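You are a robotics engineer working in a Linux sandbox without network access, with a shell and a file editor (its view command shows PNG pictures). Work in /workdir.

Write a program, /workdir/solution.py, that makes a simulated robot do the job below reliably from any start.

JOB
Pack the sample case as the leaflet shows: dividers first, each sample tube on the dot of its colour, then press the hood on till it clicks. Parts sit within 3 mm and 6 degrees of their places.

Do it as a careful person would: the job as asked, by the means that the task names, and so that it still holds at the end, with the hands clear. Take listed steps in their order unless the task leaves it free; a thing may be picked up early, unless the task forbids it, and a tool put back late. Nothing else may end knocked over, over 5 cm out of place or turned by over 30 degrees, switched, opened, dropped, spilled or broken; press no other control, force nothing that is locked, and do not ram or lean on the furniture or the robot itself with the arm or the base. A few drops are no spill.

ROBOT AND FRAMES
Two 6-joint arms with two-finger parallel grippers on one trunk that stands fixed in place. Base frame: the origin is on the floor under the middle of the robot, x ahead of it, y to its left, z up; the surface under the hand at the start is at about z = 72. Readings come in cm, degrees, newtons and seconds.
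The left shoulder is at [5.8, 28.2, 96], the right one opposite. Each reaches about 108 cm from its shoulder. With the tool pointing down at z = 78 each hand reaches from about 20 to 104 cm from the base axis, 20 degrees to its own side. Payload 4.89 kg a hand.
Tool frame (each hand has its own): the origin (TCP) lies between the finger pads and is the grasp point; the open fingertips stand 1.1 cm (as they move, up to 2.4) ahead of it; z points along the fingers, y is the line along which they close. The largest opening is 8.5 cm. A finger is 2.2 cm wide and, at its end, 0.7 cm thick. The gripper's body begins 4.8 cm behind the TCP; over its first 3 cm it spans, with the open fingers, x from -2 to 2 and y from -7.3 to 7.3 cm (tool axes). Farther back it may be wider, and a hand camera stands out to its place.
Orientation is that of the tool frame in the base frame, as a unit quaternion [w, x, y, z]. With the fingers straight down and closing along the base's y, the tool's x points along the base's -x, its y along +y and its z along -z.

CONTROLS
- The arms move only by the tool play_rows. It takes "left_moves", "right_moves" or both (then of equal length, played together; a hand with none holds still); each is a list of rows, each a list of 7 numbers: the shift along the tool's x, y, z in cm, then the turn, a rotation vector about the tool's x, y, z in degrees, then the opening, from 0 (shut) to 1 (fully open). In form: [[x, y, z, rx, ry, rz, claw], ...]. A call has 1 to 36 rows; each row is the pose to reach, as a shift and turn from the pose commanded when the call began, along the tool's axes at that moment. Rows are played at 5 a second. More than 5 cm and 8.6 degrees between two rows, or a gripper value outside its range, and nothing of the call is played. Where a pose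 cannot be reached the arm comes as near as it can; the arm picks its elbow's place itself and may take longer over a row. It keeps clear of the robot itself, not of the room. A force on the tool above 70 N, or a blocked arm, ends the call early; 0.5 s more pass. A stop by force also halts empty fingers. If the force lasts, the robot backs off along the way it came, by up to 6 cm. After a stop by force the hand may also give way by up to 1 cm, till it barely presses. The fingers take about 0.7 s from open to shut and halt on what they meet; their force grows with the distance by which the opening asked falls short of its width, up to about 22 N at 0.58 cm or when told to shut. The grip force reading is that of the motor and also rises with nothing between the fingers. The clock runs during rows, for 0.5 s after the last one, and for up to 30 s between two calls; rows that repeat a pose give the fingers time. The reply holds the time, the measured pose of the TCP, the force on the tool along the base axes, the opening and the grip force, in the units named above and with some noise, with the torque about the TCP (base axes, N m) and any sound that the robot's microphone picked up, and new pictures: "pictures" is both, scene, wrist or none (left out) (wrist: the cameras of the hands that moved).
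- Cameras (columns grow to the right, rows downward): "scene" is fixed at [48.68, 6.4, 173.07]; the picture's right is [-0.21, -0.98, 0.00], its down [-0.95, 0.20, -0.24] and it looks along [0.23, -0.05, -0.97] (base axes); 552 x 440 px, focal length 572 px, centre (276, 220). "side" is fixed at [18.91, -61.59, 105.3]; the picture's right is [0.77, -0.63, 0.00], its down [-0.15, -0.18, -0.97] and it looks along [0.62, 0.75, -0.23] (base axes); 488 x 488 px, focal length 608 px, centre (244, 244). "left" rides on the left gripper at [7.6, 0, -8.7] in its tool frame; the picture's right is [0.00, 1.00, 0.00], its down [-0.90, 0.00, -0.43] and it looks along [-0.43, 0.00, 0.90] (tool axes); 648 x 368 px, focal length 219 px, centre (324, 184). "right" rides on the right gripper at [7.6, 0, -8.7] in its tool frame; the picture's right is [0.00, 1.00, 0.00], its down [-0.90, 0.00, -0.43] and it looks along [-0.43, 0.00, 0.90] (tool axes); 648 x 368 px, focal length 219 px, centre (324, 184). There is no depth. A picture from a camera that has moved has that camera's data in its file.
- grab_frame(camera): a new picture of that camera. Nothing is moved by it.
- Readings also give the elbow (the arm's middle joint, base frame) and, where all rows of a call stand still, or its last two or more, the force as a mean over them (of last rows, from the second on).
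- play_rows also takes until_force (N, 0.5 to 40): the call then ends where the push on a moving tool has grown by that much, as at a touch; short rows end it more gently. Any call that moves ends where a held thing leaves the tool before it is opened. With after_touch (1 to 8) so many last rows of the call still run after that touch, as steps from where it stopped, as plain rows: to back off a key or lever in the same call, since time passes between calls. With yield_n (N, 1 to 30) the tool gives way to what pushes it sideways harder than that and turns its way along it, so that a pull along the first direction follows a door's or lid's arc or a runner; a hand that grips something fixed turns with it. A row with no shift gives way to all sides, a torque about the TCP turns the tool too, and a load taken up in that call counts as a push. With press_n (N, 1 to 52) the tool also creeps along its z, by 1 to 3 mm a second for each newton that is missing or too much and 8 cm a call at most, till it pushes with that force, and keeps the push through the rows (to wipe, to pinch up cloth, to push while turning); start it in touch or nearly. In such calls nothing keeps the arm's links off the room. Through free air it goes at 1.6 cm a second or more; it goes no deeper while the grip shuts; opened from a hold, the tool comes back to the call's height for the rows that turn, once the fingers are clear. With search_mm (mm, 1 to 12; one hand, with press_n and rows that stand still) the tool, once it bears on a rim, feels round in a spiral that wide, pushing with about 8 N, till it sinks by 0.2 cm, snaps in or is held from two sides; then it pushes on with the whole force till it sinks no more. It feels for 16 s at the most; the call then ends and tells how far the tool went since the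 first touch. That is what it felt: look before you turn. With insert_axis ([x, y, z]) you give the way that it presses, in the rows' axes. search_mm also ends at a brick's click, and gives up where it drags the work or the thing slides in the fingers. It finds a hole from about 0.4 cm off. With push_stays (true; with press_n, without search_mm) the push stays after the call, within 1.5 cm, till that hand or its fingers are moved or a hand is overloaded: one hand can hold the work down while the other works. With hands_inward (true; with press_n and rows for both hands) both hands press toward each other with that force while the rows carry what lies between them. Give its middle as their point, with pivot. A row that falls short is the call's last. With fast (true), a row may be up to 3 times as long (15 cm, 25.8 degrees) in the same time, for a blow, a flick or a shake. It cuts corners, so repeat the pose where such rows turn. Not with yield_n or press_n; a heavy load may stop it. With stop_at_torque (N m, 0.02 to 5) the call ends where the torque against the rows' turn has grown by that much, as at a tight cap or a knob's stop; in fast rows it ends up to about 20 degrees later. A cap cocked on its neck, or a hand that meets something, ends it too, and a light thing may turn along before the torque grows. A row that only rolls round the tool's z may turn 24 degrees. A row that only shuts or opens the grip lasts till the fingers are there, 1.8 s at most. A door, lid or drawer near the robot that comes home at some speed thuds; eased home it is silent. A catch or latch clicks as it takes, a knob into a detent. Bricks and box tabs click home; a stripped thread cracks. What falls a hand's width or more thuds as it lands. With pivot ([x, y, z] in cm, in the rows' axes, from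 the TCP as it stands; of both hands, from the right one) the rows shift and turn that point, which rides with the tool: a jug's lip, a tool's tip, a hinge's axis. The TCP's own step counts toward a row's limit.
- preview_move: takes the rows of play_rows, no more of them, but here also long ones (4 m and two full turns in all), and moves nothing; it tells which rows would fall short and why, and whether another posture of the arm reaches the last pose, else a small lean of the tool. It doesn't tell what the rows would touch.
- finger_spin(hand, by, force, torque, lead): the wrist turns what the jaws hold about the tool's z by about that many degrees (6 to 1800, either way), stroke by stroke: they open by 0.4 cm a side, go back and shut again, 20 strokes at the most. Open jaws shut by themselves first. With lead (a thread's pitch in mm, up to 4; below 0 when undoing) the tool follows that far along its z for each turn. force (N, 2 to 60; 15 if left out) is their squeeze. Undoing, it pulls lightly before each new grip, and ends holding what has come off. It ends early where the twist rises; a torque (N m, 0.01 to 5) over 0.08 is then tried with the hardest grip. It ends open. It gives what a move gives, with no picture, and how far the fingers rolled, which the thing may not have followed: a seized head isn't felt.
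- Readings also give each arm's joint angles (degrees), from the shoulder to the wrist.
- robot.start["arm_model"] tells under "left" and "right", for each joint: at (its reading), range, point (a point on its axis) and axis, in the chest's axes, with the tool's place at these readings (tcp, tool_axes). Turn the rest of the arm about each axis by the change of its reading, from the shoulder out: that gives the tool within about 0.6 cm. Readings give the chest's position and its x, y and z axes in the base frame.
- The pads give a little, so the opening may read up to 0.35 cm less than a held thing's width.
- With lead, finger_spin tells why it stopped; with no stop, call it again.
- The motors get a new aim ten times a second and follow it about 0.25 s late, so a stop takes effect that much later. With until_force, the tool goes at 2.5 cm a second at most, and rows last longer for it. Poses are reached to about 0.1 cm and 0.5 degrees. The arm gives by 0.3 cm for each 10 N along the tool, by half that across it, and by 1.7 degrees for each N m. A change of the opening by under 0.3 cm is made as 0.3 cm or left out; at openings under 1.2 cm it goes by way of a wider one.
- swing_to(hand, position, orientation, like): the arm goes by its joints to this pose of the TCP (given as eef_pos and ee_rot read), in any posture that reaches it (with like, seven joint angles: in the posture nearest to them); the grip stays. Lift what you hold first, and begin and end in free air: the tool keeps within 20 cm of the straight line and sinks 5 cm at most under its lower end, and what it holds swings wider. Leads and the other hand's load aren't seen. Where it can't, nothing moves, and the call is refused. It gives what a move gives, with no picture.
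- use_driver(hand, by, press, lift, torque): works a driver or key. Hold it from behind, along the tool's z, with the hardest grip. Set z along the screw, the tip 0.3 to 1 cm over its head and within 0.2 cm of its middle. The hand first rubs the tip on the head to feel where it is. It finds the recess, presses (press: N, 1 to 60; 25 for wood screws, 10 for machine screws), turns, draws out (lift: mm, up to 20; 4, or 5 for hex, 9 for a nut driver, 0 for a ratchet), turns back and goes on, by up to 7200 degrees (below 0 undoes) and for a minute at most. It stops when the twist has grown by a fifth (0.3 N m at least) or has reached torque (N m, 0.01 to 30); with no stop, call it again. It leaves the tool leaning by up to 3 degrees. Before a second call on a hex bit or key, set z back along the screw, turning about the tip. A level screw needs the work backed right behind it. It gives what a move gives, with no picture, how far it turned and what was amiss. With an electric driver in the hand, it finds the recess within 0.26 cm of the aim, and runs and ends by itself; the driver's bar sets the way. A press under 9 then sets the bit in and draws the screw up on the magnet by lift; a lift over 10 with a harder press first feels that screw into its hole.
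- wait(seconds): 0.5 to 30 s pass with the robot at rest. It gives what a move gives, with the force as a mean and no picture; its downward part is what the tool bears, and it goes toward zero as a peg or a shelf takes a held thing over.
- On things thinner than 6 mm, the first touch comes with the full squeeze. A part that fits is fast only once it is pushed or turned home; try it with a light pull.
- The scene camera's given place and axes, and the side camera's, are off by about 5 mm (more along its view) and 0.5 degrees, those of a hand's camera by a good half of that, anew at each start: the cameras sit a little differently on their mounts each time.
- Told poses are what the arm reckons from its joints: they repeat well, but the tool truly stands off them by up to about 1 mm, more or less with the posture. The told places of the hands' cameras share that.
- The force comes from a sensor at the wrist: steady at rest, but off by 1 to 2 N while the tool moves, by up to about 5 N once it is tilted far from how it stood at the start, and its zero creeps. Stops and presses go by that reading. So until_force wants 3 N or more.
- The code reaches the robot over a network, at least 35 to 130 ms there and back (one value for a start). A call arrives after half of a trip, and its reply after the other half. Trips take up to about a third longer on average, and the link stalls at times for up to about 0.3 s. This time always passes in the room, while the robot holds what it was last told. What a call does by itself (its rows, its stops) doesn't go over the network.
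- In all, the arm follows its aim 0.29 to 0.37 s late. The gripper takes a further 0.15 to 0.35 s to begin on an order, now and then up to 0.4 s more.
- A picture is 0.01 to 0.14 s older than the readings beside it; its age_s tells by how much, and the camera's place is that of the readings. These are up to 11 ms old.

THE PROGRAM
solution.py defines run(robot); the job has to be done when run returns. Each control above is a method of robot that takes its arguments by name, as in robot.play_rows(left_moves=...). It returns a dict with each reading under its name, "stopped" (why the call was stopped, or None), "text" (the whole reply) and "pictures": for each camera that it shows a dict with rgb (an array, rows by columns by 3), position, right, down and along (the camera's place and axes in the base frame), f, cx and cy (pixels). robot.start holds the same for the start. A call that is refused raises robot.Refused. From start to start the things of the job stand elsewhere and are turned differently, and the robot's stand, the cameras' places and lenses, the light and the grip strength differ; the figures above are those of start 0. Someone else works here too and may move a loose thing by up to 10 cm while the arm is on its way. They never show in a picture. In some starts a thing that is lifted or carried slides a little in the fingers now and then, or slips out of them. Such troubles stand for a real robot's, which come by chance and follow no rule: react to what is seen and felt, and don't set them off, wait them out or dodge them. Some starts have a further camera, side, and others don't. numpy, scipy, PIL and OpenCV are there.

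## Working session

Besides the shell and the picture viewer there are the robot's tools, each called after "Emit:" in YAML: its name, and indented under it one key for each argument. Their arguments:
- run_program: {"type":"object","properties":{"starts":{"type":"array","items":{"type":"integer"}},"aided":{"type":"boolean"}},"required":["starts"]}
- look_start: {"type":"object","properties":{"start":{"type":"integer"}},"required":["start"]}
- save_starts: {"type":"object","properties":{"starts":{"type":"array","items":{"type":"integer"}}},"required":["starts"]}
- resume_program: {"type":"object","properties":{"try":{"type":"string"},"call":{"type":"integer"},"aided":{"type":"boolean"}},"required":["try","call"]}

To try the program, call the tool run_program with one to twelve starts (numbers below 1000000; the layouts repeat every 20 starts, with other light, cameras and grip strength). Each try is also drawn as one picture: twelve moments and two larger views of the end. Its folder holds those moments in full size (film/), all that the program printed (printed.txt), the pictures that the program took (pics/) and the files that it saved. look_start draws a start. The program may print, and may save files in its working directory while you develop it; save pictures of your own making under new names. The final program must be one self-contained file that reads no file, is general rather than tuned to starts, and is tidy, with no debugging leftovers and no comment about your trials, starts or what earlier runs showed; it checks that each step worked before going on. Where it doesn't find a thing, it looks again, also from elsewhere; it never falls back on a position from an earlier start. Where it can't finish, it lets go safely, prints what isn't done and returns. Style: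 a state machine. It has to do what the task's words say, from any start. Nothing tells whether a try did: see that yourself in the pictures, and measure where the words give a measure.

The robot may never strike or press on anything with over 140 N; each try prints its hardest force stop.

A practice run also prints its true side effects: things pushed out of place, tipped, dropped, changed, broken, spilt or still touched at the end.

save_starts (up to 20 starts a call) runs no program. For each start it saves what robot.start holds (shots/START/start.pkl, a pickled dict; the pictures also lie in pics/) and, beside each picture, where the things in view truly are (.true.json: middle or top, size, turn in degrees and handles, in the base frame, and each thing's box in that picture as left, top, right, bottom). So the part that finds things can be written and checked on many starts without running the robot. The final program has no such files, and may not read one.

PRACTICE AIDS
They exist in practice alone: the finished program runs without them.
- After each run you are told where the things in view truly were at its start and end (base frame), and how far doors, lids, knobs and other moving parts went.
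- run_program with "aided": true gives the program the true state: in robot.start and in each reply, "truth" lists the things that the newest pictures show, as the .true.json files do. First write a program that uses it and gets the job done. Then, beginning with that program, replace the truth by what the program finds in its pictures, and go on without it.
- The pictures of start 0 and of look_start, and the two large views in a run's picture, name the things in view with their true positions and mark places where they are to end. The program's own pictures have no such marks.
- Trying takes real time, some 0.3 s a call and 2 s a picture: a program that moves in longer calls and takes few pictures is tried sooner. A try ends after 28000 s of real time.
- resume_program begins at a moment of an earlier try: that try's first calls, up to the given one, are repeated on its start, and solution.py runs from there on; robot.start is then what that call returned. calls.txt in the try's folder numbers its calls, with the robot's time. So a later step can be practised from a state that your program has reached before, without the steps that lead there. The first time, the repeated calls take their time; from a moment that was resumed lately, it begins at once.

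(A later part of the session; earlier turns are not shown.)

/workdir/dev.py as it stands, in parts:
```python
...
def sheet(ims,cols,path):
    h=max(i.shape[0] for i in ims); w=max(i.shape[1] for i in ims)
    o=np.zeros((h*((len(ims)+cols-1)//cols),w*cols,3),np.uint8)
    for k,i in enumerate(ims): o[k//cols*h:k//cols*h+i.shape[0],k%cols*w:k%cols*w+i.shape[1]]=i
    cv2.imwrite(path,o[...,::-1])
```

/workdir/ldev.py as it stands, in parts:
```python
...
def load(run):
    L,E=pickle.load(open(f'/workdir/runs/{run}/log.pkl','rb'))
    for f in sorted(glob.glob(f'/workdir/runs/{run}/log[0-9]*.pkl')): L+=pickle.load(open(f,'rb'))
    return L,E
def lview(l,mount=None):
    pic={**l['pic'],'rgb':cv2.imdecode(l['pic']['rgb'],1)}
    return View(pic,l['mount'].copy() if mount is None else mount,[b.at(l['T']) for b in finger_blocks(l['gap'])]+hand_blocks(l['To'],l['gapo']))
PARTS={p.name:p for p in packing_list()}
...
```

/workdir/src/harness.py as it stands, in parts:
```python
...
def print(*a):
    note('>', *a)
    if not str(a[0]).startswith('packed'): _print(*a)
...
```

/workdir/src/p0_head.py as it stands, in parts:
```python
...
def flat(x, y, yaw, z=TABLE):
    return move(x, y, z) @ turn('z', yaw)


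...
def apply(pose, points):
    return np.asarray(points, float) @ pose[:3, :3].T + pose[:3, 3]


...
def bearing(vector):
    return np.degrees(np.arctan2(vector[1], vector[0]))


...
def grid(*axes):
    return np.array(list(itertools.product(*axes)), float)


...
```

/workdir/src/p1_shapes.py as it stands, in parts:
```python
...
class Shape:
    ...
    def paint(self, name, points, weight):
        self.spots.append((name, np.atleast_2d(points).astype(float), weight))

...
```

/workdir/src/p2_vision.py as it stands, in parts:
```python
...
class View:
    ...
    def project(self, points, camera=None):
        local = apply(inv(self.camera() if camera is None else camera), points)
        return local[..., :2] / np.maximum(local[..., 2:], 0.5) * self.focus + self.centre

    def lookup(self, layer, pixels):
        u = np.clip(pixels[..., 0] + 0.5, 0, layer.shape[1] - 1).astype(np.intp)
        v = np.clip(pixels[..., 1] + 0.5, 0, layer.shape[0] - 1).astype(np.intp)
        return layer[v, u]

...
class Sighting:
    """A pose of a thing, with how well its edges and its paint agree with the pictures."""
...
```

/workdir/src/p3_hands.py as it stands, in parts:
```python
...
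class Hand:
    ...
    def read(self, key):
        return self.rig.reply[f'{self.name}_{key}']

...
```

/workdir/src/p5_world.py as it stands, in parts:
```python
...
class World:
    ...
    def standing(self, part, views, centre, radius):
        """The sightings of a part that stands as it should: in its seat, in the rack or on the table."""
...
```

View /workdir/tmp/a.png

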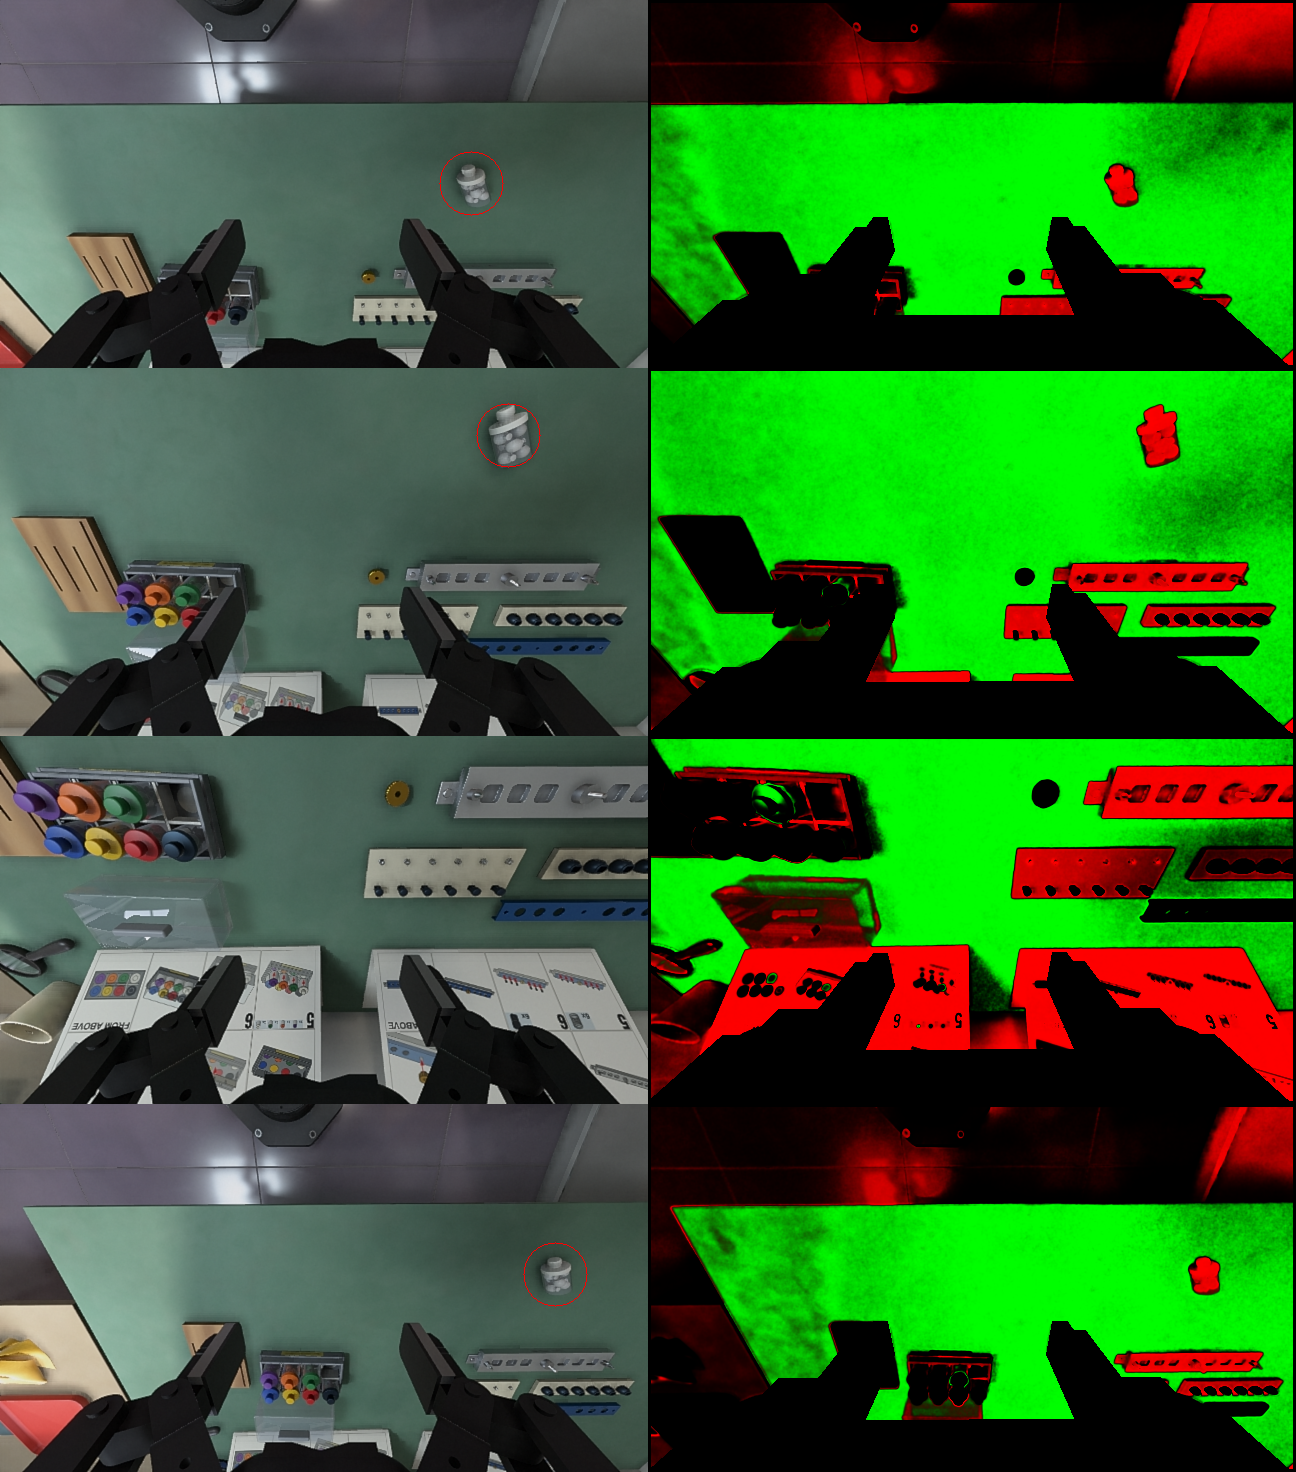

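Emit:
resume_program:
  try: "035_start156"
  call: 18
  aided: true

```text
start 156: the program ran to its end; ended at 114 s after 25 calls; force stops 0; side effects: none; picture: runs/037_start156/film.png
truly, at the start (base frame, cm): sample case middle [58.9, 7.5, 73.5], turned 86.0 degrees; long divider middle [48.5, -9.9, 73.7], turned -4.0 degrees; short divider middle [47.9, -18.9, 73.7], turned -4.0 degrees; short divider middle [48.1, -15.9, 73.7], turned -4.0 degrees; short divider middle [48.3, -12.9, 73.7], turned -4.0 degrees; sample tube middle [63.8, 22.9, 75.3], turned 53.0 degrees; sample tube middle [56.6, 25.5, 75.3], turned 24.0 degrees; sample tube middle [74.6, 20.8, 75.3], turned 96.0 degrees; sample tube middle [45.3, 13.0, 75.3], turned 40.0 degrees; sample tube middle [75.6, 27.0, 75.3], turned 72.0 degrees; sample tube middle [78.0, 34.4, 75.3], turned 92.0 degrees; sample tube middle [43.0, 21.2, 75.3], turned -158.0 degrees; sample tube middle [41.9, 36.1, 75.3], turned -44.0 degrees; case hood middle [74.0, 3.9, 76.1], turned -81.0 degrees; loose plunger middle [69.6, 42.4, 73.5], turned -90.0 degrees; loose plunger middle [69.6, 38.8, 73.5], turned -90.0 degrees
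truly, at the end (base frame, cm): sample case middle [58.9, 7.5, 73.5], turned 86.0 degrees; long divider middle [48.5, -9.9, 73.7], turned -4.0 degrees; short divider middle [47.9, -18.9, 73.7], turned -4.0 degrees; short divider middle [48.1, -15.9, 73.7], turned -4.0 degrees; short divider middle [48.3, -12.9, 73.7], turned -4.0 degrees; sample tube middle [63.8, 22.9, 75.3], turned 53.0 degrees; sample tube middle [56.6, 25.5, 75.3], turned 24.0 degrees; sample tube middle [74.6, 20.8, 75.3], turned 96.0 degrees; sample tube middle [45.3, 13.0, 75.3], turned 40.0 degrees; sample tube middle [75.6, 27.0, 75.3], turned 72.0 degrees; sample tube middle [78.0, 34.4, 75.3], turned 92.0 degrees; sample tube middle [43.0, 21.2, 75.3], turned -158.0 degrees; sample tube middle [41.9, 36.1, 75.3], turned -44.0 degrees; case hood middle [74.0, 3.9, 76.1], turned -81.0 degrees; leaflet middle [91.6, 5.4, 85.3], turned -90.0 degrees; thumb nut middle [57.0, 35.7, 72.8], turned 0.0 degrees
calls 43 pics 20 cpu 1 t 114
```

```bash
cd /workdir && python - <<'E'
exec(open('ldev.py').read())
L,E=load('037_start156'); ims=[]; hood=PARTS['hood']; pose=flat(74.0,3.9,-81)
for i in (1,3,11,13,16,18):
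    v=lview(L[i]); p=v.project(np.array([[74,3.9,77]]))[0].astype(int); x0=int(np.clip(p[0]-160,0,328)); y0=int(np.clip(p[1]-100,0,168))
    ims.append(v.rgb[y0:y0+200,x0:x0+320].copy())
    ims.append((np.dstack([v.paint('haze'),v.paint('mat')*.5,v.paint('grey')])*255).astype(np.uint8)[y0:y0+200,x0:x0+320])
    t=np.median(v.lookup(v.tones,v.project(apply(pose,hood.standing.spots[0][1]))),0); h=np.median(v.lookup(v.tones,v.project(apply(pose,grid((-3,-2,-1,0,1,2,3),[0],[7.5])))),0)
    m=np.median(v.lookup(v.tones,v.project(apply(pose,hood.standing.spots[1][1]))),0)
    s=Sighting(hood.standing,pose,[v],hood.play); print(i,L[i]['hand'],'top',t,'hue %.0f sat %.2f'%(bearing(t[1:]),norm(t[1:])),'handle',h,'around',m,'%.2f+%.2f'%(s.edges,s.paint))
sheet(ims,4,'/workdir/tmp/a.png')
E
```

```text
1 right top [ 0.47  0.07 -0.11] hue -58 sat 0.13 handle [ 0.08  0.05 -0.06] around [-0.23 -0.18 -0.06] 0.88+-0.00
3 left top [ 0.5   0.04 -0.07] hue -61 sat 0.08 handle [0.43 0.01 0.04] around [ 0.07 -0.2  -0.01] 0.83+-0.00
11 left top [ 0.53  0.04 -0.07] hue -58 sat 0.08 handle [ 0.44 -0.01  0.04] around [ 0.12 -0.09 -0.03] 0.66+-0.02
13 left top [ 0.57  0.05 -0.08] hue -59 sat 0.09 handle [0.53 0.01 0.03] around [ 0.1  -0.2  -0.01] 0.84+-0.01
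16 right top [ 0.6   0.05 -0.08] hue -55 sat 0.09 handle [ 0.29 -0.01  0.04] around [ 0.13 -0.05 -0.04] 0.80+-0.09
18 right top [ 0.64  0.04 -0.07] hue -62 sat 0.08 handle [ 0.49 -0.    0.04] around [ 0.24 -0.07 -0.04] 0.76+-0.08
```

View /workdir/tmp/a.png

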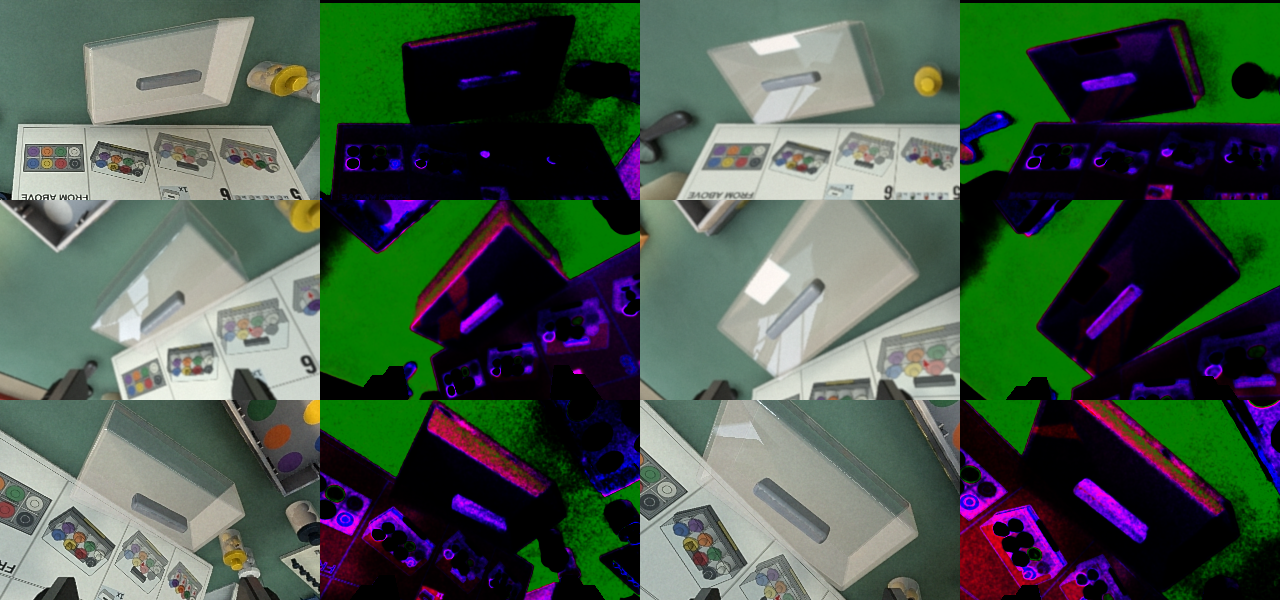

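Emit:
save_starts:
  starts: [40,41,42,43,44,45,46,47,48,49,50,51,52,53,54,55,56,57,58,59]

```text
shots/40: start.pkl, pics/000_scene.true.json, pics/000_right.true.json, pics/000_left.true.json, pics/000_side.true.json
shots/41: start.pkl, pics/000_scene.true.json, pics/000_right.true.json, pics/000_left.true.json, pics/000_side.true.json
shots/42: start.pkl, pics/000_scene.true.json, pics/000_right.true.json, pics/000_left.true.json, pics/000_side.true.json
shots/43: start.pkl, pics/000_scene.true.json, pics/000_right.true.json, pics/000_left.true.json, pics/000_side.true.json
shots/44: start.pkl, pics/000_scene.true.json, pics/000_right.true.json, pics/000_left.true.json, pics/000_side.true.json
shots/45: start.pkl, pics/000_scene.true.json, pics/000_right.true.json, pics/000_left.true.json, pics/000_side.true.json
shots/46: start.pkl, pics/000_scene.true.json, pics/000_right.true.json, pics/000_left.true.json, pics/000_side.true.json
shots/47: start.pkl, pics/000_scene.true.json, pics/000_right.true.json, pics/000_left.true.json, pics/000_side.true.json
shots/48: start.pkl, pics/000_scene.true.json, pics/000_right.true.json, pics/000_left.true.json, pics/000_side.true.json
shots/49: start.pkl, pics/000_scene.true.json, pics/000_right.true.json, pics/000_left.true.json, pics/000_side.true.json
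shots/50: start.pkl, pics/000_scene.true.json, pics/000_right.true.json, pics/000_left.true.json, pics/000_side.true.json
shots/51: start.pkl, pics/000_scene.true.json, pics/000_right.true.json, pics/000_left.true.json, pics/000_side.true.json
shots/52: start.pkl, pics/000_scene.true.json, pics/000_right.true.json, pics/000_left.true.json, pics/000_side.true.json
shots/53: start.pkl, pics/000_scene.true.json, pics/000_right.true.json, pics/000_left.true.json, pics/000_side.true.json
shots/54: start.pkl, pics/000_scene.true.json, pics/000_right.true.json, pics/000_left.true.json, pics/000_side.true.json
shots/55: start.pkl, pics/000_scene.true.json, pics/000_right.true.json, pics/000_left.true.json, pics/000_side.true.json
shots/56: start.pkl, pics/000_scene.true.json, pics/000_right.true.json, pics/000_left.true.json, pics/000_side.true.json
shots/57: start.pkl, pics/000_scene.true.json, pics/000_right.true.json, pics/000_left.true.json, pics/000_side.true.json
shots/58: start.pkl, pics/000_scene.true.json, pics/000_right.true.json, pics/000_left.true.json, pics/000_side.true.json
shots/59: start.pkl, pics/000_scene.true.json, pics/000_right.true.json, pics/000_left.true.json, pics/000_side.true.json
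```

Emit:
save_starts:
  starts: [60,61,62,63,64,65,66,67,68,69,70,71,72,73,74,75,76,77,78,79]

```text
shots/60: start.pkl, pics/000_scene.true.json, pics/000_right.true.json, pics/000_left.true.json, pics/000_side.true.json
shots/61: start.pkl, pics/000_scene.true.json, pics/000_right.true.json, pics/000_left.true.json, pics/000_side.true.json
shots/62: start.pkl, pics/000_scene.true.json, pics/000_right.true.json, pics/000_left.true.json, pics/000_side.true.json
shots/63: start.pkl, pics/000_scene.true.json, pics/000_right.true.json, pics/000_left.true.json, pics/000_side.true.json
shots/64: start.pkl, pics/000_scene.true.json, pics/000_right.true.json, pics/000_left.true.json, pics/000_side.true.json
shots/65: start.pkl, pics/000_scene.true.json, pics/000_right.true.json, pics/000_left.true.json, pics/000_side.true.json
shots/66: start.pkl, pics/000_scene.true.json, pics/000_right.true.json, pics/000_left.true.json, pics/000_side.true.json
shots/67: start.pkl, pics/000_scene.true.json, pics/000_right.true.json, pics/000_left.true.json, pics/000_side.true.json
shots/68: start.pkl, pics/000_scene.true.json, pics/000_right.true.json, pics/000_left.true.json, pics/000_side.true.json
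shots/69: start.pkl, pics/000_scene.true.json, pics/000_right.true.json, pics/000_left.true.json, pics/000_side.true.json
shots/70: start.pkl, pics/000_scene.true.json, pics/000_right.true.json, pics/000_left.true.json, pics/000_side.true.json
shots/71: start.pkl, pics/000_scene.true.json, pics/000_right.true.json, pics/000_left.true.json, pics/000_side.true.json
shots/72: start.pkl, pics/000_scene.true.json, pics/000_right.true.json, pics/000_left.true.json, pics/000_side.true.json
shots/73: start.pkl, pics/000_scene.true.json, pics/000_right.true.json, pics/000_left.true.json, pics/000_side.true.json
shots/74: start.pkl, pics/000_scene.true.json, pics/000_right.true.json, pics/000_left.true.json, pics/000_side.true.json
shots/75: start.pkl, pics/000_scene.true.json, pics/000_right.true.json, pics/000_left.true.json, pics/000_side.true.json
shots/76: start.pkl, pics/000_scene.true.json, pics/000_right.true.json, pics/000_left.true.json, pics/000_side.true.json
shots/77: start.pkl, pics/000_scene.true.json, pics/000_right.true.json, pics/000_left.true.json, pics/000_side.true.json
shots/78: start.pkl, pics/000_scene.true.json, pics/000_right.true.json, pics/000_left.true.json, pics/000_side.true.json
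shots/79: start.pkl, pics/000_scene.true.json, pics/000_right.true.json, pics/000_left.true.json, pics/000_side.true.json
```

Emit:
save_starts:
  starts: [80,81,82,83,84,85,86,87,88,89,90,91,92,93,94,95,96,97,98,99]

```text
shots/80: start.pkl, pics/000_scene.true.json, pics/000_right.true.json, pics/000_left.true.json, pics/000_side.true.json
shots/81: start.pkl, pics/000_scene.true.json, pics/000_right.true.json, pics/000_left.true.json, pics/000_side.true.json
shots/82: start.pkl, pics/000_scene.true.json, pics/000_right.true.json, pics/000_left.true.json, pics/000_side.true.json
shots/83: start.pkl, pics/000_scene.true.json, pics/000_right.true.json, pics/000_left.true.json, pics/000_side.true.json
shots/84: start.pkl, pics/000_scene.true.json, pics/000_right.true.json, pics/000_left.true.json, pics/000_side.true.json
shots/85: start.pkl, pics/000_scene.true.json, pics/000_right.true.json, pics/000_left.true.json, pics/000_side.true.json
shots/86: start.pkl, pics/000_scene.true.json, pics/000_right.true.json, pics/000_left.true.json, pics/000_side.true.json
shots/87: start.pkl, pics/000_scene.true.json, pics/000_right.true.json, pics/000_left.true.json, pics/000_side.true.json
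shots/88: start.pkl, pics/000_scene.true.json, pics/000_right.true.json, pics/000_left.true.json, pics/000_side.true.json
shots/89: start.pkl, pics/000_scene.true.json, pics/000_right.true.json, pics/000_left.true.json, pics/000_side.true.json
shots/90: start.pkl, pics/000_scene.true.json, pics/000_right.true.json, pics/000_left.true.json, pics/000_side.true.json
shots/91: start.pkl, pics/000_scene.true.json, pics/000_right.true.json, pics/000_left.true.json, pics/000_side.true.json
shots/92: start.pkl, pics/000_scene.true.json, pics/000_right.true.json, pics/000_left.true.json, pics/000_side.true.json
shots/93: start.pkl, pics/000_scene.true.json, pics/000_right.true.json, pics/000_left.true.json, pics/000_side.true.json
shots/94: start.pkl, pics/000_scene.true.json, pics/000_right.true.json, pics/000_left.true.json, pics/000_side.true.json
shots/95: start.pkl, pics/000_scene.true.json, pics/000_right.true.json, pics/000_left.true.json, pics/000_side.true.json
shots/96: start.pkl, pics/000_scene.true.json, pics/000_right.true.json, pics/000_left.true.json, pics/000_side.true.json
shots/97: start.pkl, pics/000_scene.true.json, pics/000_right.true.json, pics/000_left.true.json, pics/000_side.true.json
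shots/98: start.pkl, pics/000_scene.true.json, pics/000_right.true.json, pics/000_left.true.json, pics/000_side.true.json
shots/99: start.pkl, pics/000_scene.true.json, pics/000_right.true.json, pics/000_left.true.json, pics/000_side.true.json
```

```bash
cd /workdir; cat dev.py | head -30; ls shots/45/pics; cat t_start.py | head -30
```

```text
import pickle,json,glob,cv2,numpy as np
from scipy.spatial.transform import Rotation as Rot
np.set_printoptions(precision=2,suppress=True,linewidth=170)
def Rz(d): return Rot.from_euler('z',d,degrees=True).as_matrix()
def shot(s): return pickle.load(open(f'/workdir/shots/{s}/start.pkl','rb'))
def things(s):
    "all true things of a layout, tubes in list order"
    L=[json.load(open(f))['things'] for f in sorted(glob.glob(f'/workdir/shots/{s}/pics/*.true.json'))]
    L.sort(key=lambda t:-sum(x['name']=='sample tube' for x in t)); out={}
    for l in L:
        for t in l: out.setdefault((t['name'],tuple(t['centre'])),t)
    return list(out.values())
def P2(pic,X):
    q=(np.asarray(X,float)-pic['position'])@np.array([pic['right'],pic['down'],pic['along']]).T
    return q[...,:2]/q[...,2:]*pic['f']+[pic['cx']-.5,pic['cy']-.5]
def sheet(ims,cols,path):
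    h=max(i.shape[0] for i in ims); w=max(i.shape[1] for i in ims)
    o=np.zeros((h*((len(ims)+cols-1)//cols),w*cols,3),np.uint8)
    for k,i in enumerate(ims): o[k//cols*h:k//cols*h+i.shape[0],k%cols*w:k%cols*w+i.shape[1]]=i
    cv2.imwrite(path,o[...,::-1])
000_left.json
000_left.png
000_left.true.json
000_right.json
000_right.png
000_right.true.json
000_scene.json
000_scene.png
000_scene.true.json
000_side.json
000_side.png
000_side.true.json
exec(open('/workdir/vdev.py').read())
LEVEL=np.array([.5,.5,0,0,0,5.])
what=sys.argv[1]; ims=[]
def rack_full():
    r=rack_shape()
    for y,h in zip(RACK_SLOTS,(LONG,SHORT,SHORT,SHORT)): r.add(divider_shape(h),move(0,y,FLOOR),.3)
    return r
for s in range(int(sys.argv[2]),int(sys.argv[3])):
    V=startviews(s); T=things(s); t0=time.time()
    name,shape,per={'case':('sample case',case_shape(),360),'rack':('divider rack',rack_full(),360),'hood':('case hood',hood_shape(),180)}[what]
    t=[t for t in T if name.split()[-1] in t['name'] and (what!='case' or t['name']==name)]
    if not t: t=[dict(centre=[0,0],yaw=0)]
    t=t[0]
    seeds=seeds_around(np.array([70,0]),32,.9,range(0,per,9))
    v=V[1]; F=search(shape,seeds,[v],LEVEL)
    print(s,'%.1fs'%(time.time()-t0),' | '.join('d%.1f a%.0f e%.2f p%.2f'%(norm(place(f.pose)[:2]-t['centre'][:2]),wrap(bearing(f.pose[:,0])-t['yaw'],per),f.edges,f.paint) for f in F[:2]))
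    ims.append(draw(v,[(shape,F[0].pose)],2,True) if F else v.rgb[:300,:400])
sheet(ims,5,'tmp/a.png')
```

```bash
cd /workdir && wc -l src/*.py && cat src/p1_shapes.py
```

```text
  121 src/harness.py
   97 src/p0_head.py
  251 src/p1_shapes.py
  338 src/p2_vision.py
  194 src/p3_hands.py
  180 src/p4_parts.py
  326 src/p5_world.py
  464 src/p6_job.py
 1971 total
# ---------------------------------------------------------------- shapes

CORNERS = grid((-1, 1), (-1, 1), (-1, 1))


class Block:
    """A box, for what hides things and for what the hands must stay clear of."""

    def __init__(self, pose, half):
        self.pose, self.half = pose, np.asarray(half, float)

    @classmethod
    def spanning(cls, xs, ys, zs):
        ends = np.sort([xs, ys, zs], axis=1)
        return cls(move(*ends.mean(1)), np.diff(ends)[:, 0] / 2)

    def at(self, pose):
        return Block(pose @ self.pose, self.half)

    def corners(self):
        return apply(self.pose, CORNERS * self.half)

    def core(self):
        """Some points well inside."""
        return apply(self.pose, grid(*[(-0.7, 0, 0.7)] * 3) * np.maximum(self.half - 0.3, 0))

    def contains(self, points):
        return (abs(apply(inv(self.pose), points)) < self.half + 0.07).all(1)

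    def hides(self, points, eye):
        back = inv(self.pose)
        start = apply(back, points)
        way = unit(apply(back, eye) - start) + 1e-9
        sides = np.stack([(-self.half - start) / way, (self.half - start) / way])
        enter, leave = sides.min(0).max(1), sides.max(0).min(1)
        return leave > np.maximum(enter, 0) + 0.12

    def gap(self, other):
        """The room between two boxes along the best separating axis; below 0 they overlap."""
        mine, theirs = self.pose[:3, :3].T, other.pose[:3, :3].T
        across = np.cross(mine[:, None], theirs[None]).reshape(9, 3)
        axes = np.vstack([mine, theirs, unit(across[norm(across, axis=1) > 0.05])])
        reach = abs(axes @ mine.T) @ self.half + abs(axes @ theirs.T) @ other.half
        return (abs(axes @ (place(other.pose) - place(self.pose))) - reach).max()


class Shape:
    """A thing's edges, its painted spots and its bulk, in its own frame (origin at its foot).

    An edge point has the normals of the two faces that meet there, and a sign: 1 where the
    first face looks lighter than what lies beyond the edge, 0 where that isn't known.
    A spot with a negative weight lies beside the thing and should not have the paint.
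    `enough` lists how well edges and paint have to match for the thing to count as seen.
    """

    def __init__(self, *enough):
        self.enough = enough
        self.edges = np.zeros((0, 10))
        self.spots = []
        self.blocks = []
        self.flanks = []
        self.opaque = True

    def edges_from(self, eye):
        """The edges, with the outlines that the round parts have from that point."""
        edges = [self.edges]
        distance = np.hypot(*eye[:2])
        for radius, low, high in self.flanks:
            if distance > 2.5 * radius:
                for s in (-1, 1):
                    side = turn('z', bearing(eye) + s * np.degrees(np.arccos(radius / distance)))[:3, 0]
                    face = unit(np.cross(UP, side)) * -s
                    edges += [[*(radius * side + z * UP), *face, *side, 0] for z in np.arange(low, high, 0.25)]
        return np.vstack(edges)

    def edge(self, points, face, side, sign=0):
        columns = np.broadcast_arrays(np.atleast_2d(points), face, side)
        self.edges = np.vstack([self.edges, np.c_[(*columns, np.full(len(columns[0]), sign))]])

    def line(self, first, last, face, side, sign=0, spacing=0.4):
        count = max(3, int(norm(np.subtract(last, first)) / spacing))
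        self.edge(np.linspace(first, last, count), face, side, sign)

    def frame(self, x, y, z, face=1, side=1, sign=0, trim=0.3):
        """A level rectangle; face -1 is an underside, side -1 an opening."""
        for s in (-1, 1):
            self.line((trim - x, s * y, z), (x - trim, s * y, z), face * UP, (0, s * side, 0), sign)
            self.line((s * x, trim - y, z), (s * x, y - trim, z), face * UP, (s * side, 0, 0), sign)

    def ring(self, centre, radius, count, face=1):
        self.edge(circle(count) * radius + centre, face * UP, circle(count))

    def paint(self, name, points, weight):
        self.spots.append((name, np.atleast_2d(points).astype(float), weight))

    def box(self, xs, ys, zs):
        self.blocks.append(Block.spanning(xs, ys, zs))

    def barrel(self, radius, zs):
        for angle in range(0, 180, 45):
            piece = Block.spanning((-0.93 * radius, 0.93 * radius), (-0.38 * radius, 0.38 * radius), zs)
            self.blocks.append(piece.at(turn('z', angle)))

    def include(self, other, pose, weight=1.0):
        """Take in the paint and the bulk of a thing that sits in this one."""
        self.spots += [(name, apply(pose, points), weight * w) for name, points, w in other.spots if w > 0]
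        self.blocks += [block.at(pose) for block in other.blocks]


PITCH = 4.2
FLOOR = 0.5
RIM = 3.1
LEDGE = 1.6
DOTS = {colour: ((i % 4 - 1.5) * PITCH, (0.5 - i // 4) * PITCH) for i, colour in enumerate(
    ('black', 'red', 'yellow', 'blue', 'white', 'green', 'orange', 'purple'))}
LONG, SHORT, THICK, HIGH, NOTCH = 8.2, 4.0, 0.15, 2.5, 0.2
CROSSINGS = (-PITCH, 0, PITCH)
RACK_TOP = 1.2
RACK_SLOTS = (4.5, 1.5, -1.5, -4.5)
TUBE_RADIUS, KNOB_RADIUS, CAP_FOOT, CAP_TOP, KNOB_TOP = 1.79, 0.8, 4.52, 5.16, 6.55
HOOD_HALF, HOOD_TOP, HANDLE_HALF, HANDLE_TOP = (9.0, 4.8), 6.4, (3.5, 0.6), 8.2


def case_shape(covered=()):
    """The empty case, without the dots of the colours that are covered."""
    shape = Shape()
    shape.frame(8.64, 4.44, RIM, sign=1)
    shape.frame(8.26, 4.06, RIM, side=-1, sign=1)
    shape.frame(9.05, 4.85, LEDGE, sign=1)
    for s in (-1, 1):
        shape.box((-8.64, 8.64), (s * 4.06, s * 4.44), (0, RIM))
        shape.box((s * 8.26, s * 8.64), (-4.44, 4.44), (0, RIM))
    for s in (-1, 1):
        shape.box((-9.05, 9.05), (s * 4.44, s * 4.85), (0, LEDGE))
        shape.box((s * 8.64, s * 9.05), (-4.44, 4.44), (0, LEDGE))
    shape.box((-8.26, 8.26), (-4.06, 4.06), (0, FLOOR))
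    for colour, (x, y) in DOTS.items():
        if colour not in covered:
            shape.ring((x, y, FLOOR + 0.03), 1.385, 24)
            shape.paint('soot' if colour == 'black' else colour, circle(4) * 0.75 + (x, y, FLOOR), 1)
    shape.paint('mat', grid((-7, -2.5, 2.5, 7), (-4.1, 0, 4.1), [2.5]), -2)
    shape.paint('mat', np.vstack([grid((-7, 0, 7), (-5.8, 5.8), [1.5]), grid((-10, 10), (-3, 3), [1.5])]), 1)
    return shape


def divider_shape(half):
    """A divider that stands in a slot, so that only its top can be relied on."""
    shape = Shape((0.67, 0.2), (0.9, 0.08))
    ends = [-half, *(x + s * NOTCH for x in CROSSINGS for s in (-1, 1) if half == LONG), half]
    for first, last in zip(ends[::2], ends[1::2]):
        for s in (-1, 1):
            shape.line((first + 0.2, s * THICK, HIGH), (last - 0.2, s * THICK, HIGH), UP, (0, s, 0), 1, 0.3)
        for x, s in ((first, -1), (last, 1)):
            shape.edge(grid([x], np.linspace(-0.05, 0.05, 4), [HIGH]), UP, (s, 0, 0), 1)
    shape.box((-half, half), (-THICK, THICK), (0, HIGH))
    shape.paint('white', grid(np.linspace(0.3 - half, half - 0.3, 8), [0], [HIGH - 0.05]), 1)
    shape.paint('white', grid((-half - 0.4, half + 0.4), [0], [HIGH]), -0.3)
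    return shape


def plate_shape(half):
    """A divider that is free all round. The long one is notched at its top, a short one at its foot."""
    shape = Shape((0.67, 0.2))
    shape.edges = divider_shape(half).edges * ([1] * 9 + [0])
    notches, zs = (CROSSINGS, (1.45, 2.3)) if half == LONG else ([0], (0.2, 1.05))
    for s in (-1, 1):
        face, y = (0, s, 0), s * THICK
        shape.line((0.2 - half, y, 0), (half - 0.2, y, 0), face, -UP, 0, 0.3)
        for end in (-1, 1):
            shape.line((end * half, y, 0.2), (end * half, y, HIGH - 0.2), face, (end, 0, 0), 0, 0.15)
            for x in notches:
                shape.line((x - end * NOTCH, y, zs[0]), (x - end * NOTCH, y, zs[1]), face, (end, 0, 0), 0, 0.15)
    shape.box((-half, half), (-THICK, THICK), (0, HIGH))
    along = np.linspace(0.4 - half, half - 0.4, 6)
    shape.paint('white', grid(along, [0], (0.4, HIGH / 2, HIGH - 0.4)), 2)
    shape.paint('white', np.vstack([grid(along, [0], (-0.6, HIGH + 0.6)),
                                    grid((-half - 0.6, half + 0.6), [0], (0.5, 1.0, 1.5, 2.0))]), -1)
    return shape


def rack_shape():
    shape = Shape((0.45, 0.2))
    shape.frame(8.8, 5.5, RACK_TOP)
    shape.box((-8.8, 8.8), (-5.5, 5.5), (0, RACK_TOP))
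    shape.paint('wood', grid((-8.2, -6, 6, 8.2), (-4.9, -3, 0, 3), [RACK_TOP]), 3)
    shape.paint('wood', np.vstack([grid((-7, 0, 7), (-6.3, 6.3), [RACK_TOP]),
                                   grid((-9.6, 9.6), (-4, 0, 4), [RACK_TOP])]), -2)
    return shape


def tube_shape(colour, upright):
    """A tube. Where it isn't upright, its body may hide the coloured cap."""
    shape = Shape((0.6, 0.3), (0.52, 0.75), (0.74, 0.3 if upright else 0.12))
    shape.ring(0 * UP, TUBE_RADIUS, 24, face=-1)
    shape.ring(CAP_FOOT * UP, TUBE_RADIUS, 36, face=-1)
    shape.ring(CAP_TOP * UP, TUBE_RADIUS, 36)
    shape.ring(KNOB_TOP * UP, KNOB_RADIUS, 20)
    shape.flanks = [(TUBE_RADIUS, 0.4, CAP_TOP - 0.1), (KNOB_RADIUS, CAP_TOP + 0.2, KNOB_TOP - 0.15)]
    shape.barrel(TUBE_RADIUS, (0, CAP_TOP))
    shape.barrel(KNOB_RADIUS, (CAP_TOP, KNOB_TOP))
    if upright:
        shape.paint(colour, np.vstack([circle(10) * 1.45 + (0, 0, 4.85), circle(4) * 0.45 + (0, 0, 6.1)]), 1)
        shape.paint(colour, circle(12) * 2.4 + (0, 0, 5.0), -0.7)
    else:
        upper, beads = circle(18)[6:13], grid([0], (-0.9, 0, 0.9), (0.8, 2.0, 3.2))
        shape.paint(colour, np.vstack([upper * 1.7 + (0, 0, 4.9), upper[1::2] * 0.6 + (0, 0, 5.7),
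                                       upper[1::2] * 0.6 + (0, 0, 6.25)]), 1)
        shape.paint(colour, beads, 0.3)
        shape.paint('mat', beads, -0.5)
        shape.paint(colour, np.vstack([grid([0], (-2.5, 2.5), (1, 3, 4.85)), grid([0], (-1.5, 1.5), (6.2, 6.7)),
                                       grid([0], (-0.5, 0.5), (-1.3, 7.5))]), -0.9)
    return shape


def hood_shape():
    """The hood; its edges are rounded, so its outline lies a little within its bulk."""
    shape = Shape((0.58, -np.inf))
    (x, y), (u, v) = HOOD_HALF, HANDLE_HALF
    shape.frame(x - 0.06, y - 0.05, HOOD_TOP - 0.3, trim=0.6)
    shape.frame(u - 0.05, v - 0.03, HANDLE_TOP - 0.2, trim=0.25)
    shape.opaque = False
    shape.box((-x, x), (-y, y), (0, HOOD_TOP))
    shape.box((-u, u), (-v, v), (HOOD_TOP, HANDLE_TOP))
    shape.paint('haze', grid((-8.3, -6, -2, 2, 6, 8.3), (-4.1, -2, 2, 4.1), [HOOD_TOP]), 1)
    shape.paint('haze', np.vstack([grid((-7, -2.5, 2.5, 7), (-5.7, 5.7), [HOOD_TOP]),
                                   grid((-9.9, 9.9), (-3, 0, 3), [HOOD_TOP])]), -0.7)
    return shape


def fingertip(gap):
    """How far the fingertips stand ahead of the TCP: the fingers swing on links."""
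    return np.sqrt(5.715 ** 2 - (gap / 2 - 0.48) ** 2) - 3.29


def finger_blocks(gap):
    """The fingers with their links, and the palm, in the tool frame."""
    tip, y = fingertip(gap), gap / 2
    blocks = [Block.spanning((-2, 2), (-4.3, 4.3), (-8, -4.8))]
    for s in (-1, 1):
        blocks += [Block.spanning((-1.1, 1.1), (s * y, s * (y + 0.75)), (tip - 3.8, tip)),
                   Block.spanning((-0.9, 0.9), (s * y, s * (y + 1.45)), (tip - 4.0, tip - 0.55)),
                   Block.spanning((-1.5, 1.5), (s * y, s * (y + 2.3)), (tip - 5.8, tip - 4.0)),
                   Block.spanning((-1.5, 1.5), (s * y, s * (y + 3.2)), (-8, tip - 5.0))]
    return blocks


WRIST = [Block.spanning((-4.2, 4.2), (-4.2, 4.2), (-18, -8)),
         Block.spanning((-6, 6), (-6, 6), (-30, -18)),
         Block.spanning((3, 10), (-2, 2), (-13, -7))]
```

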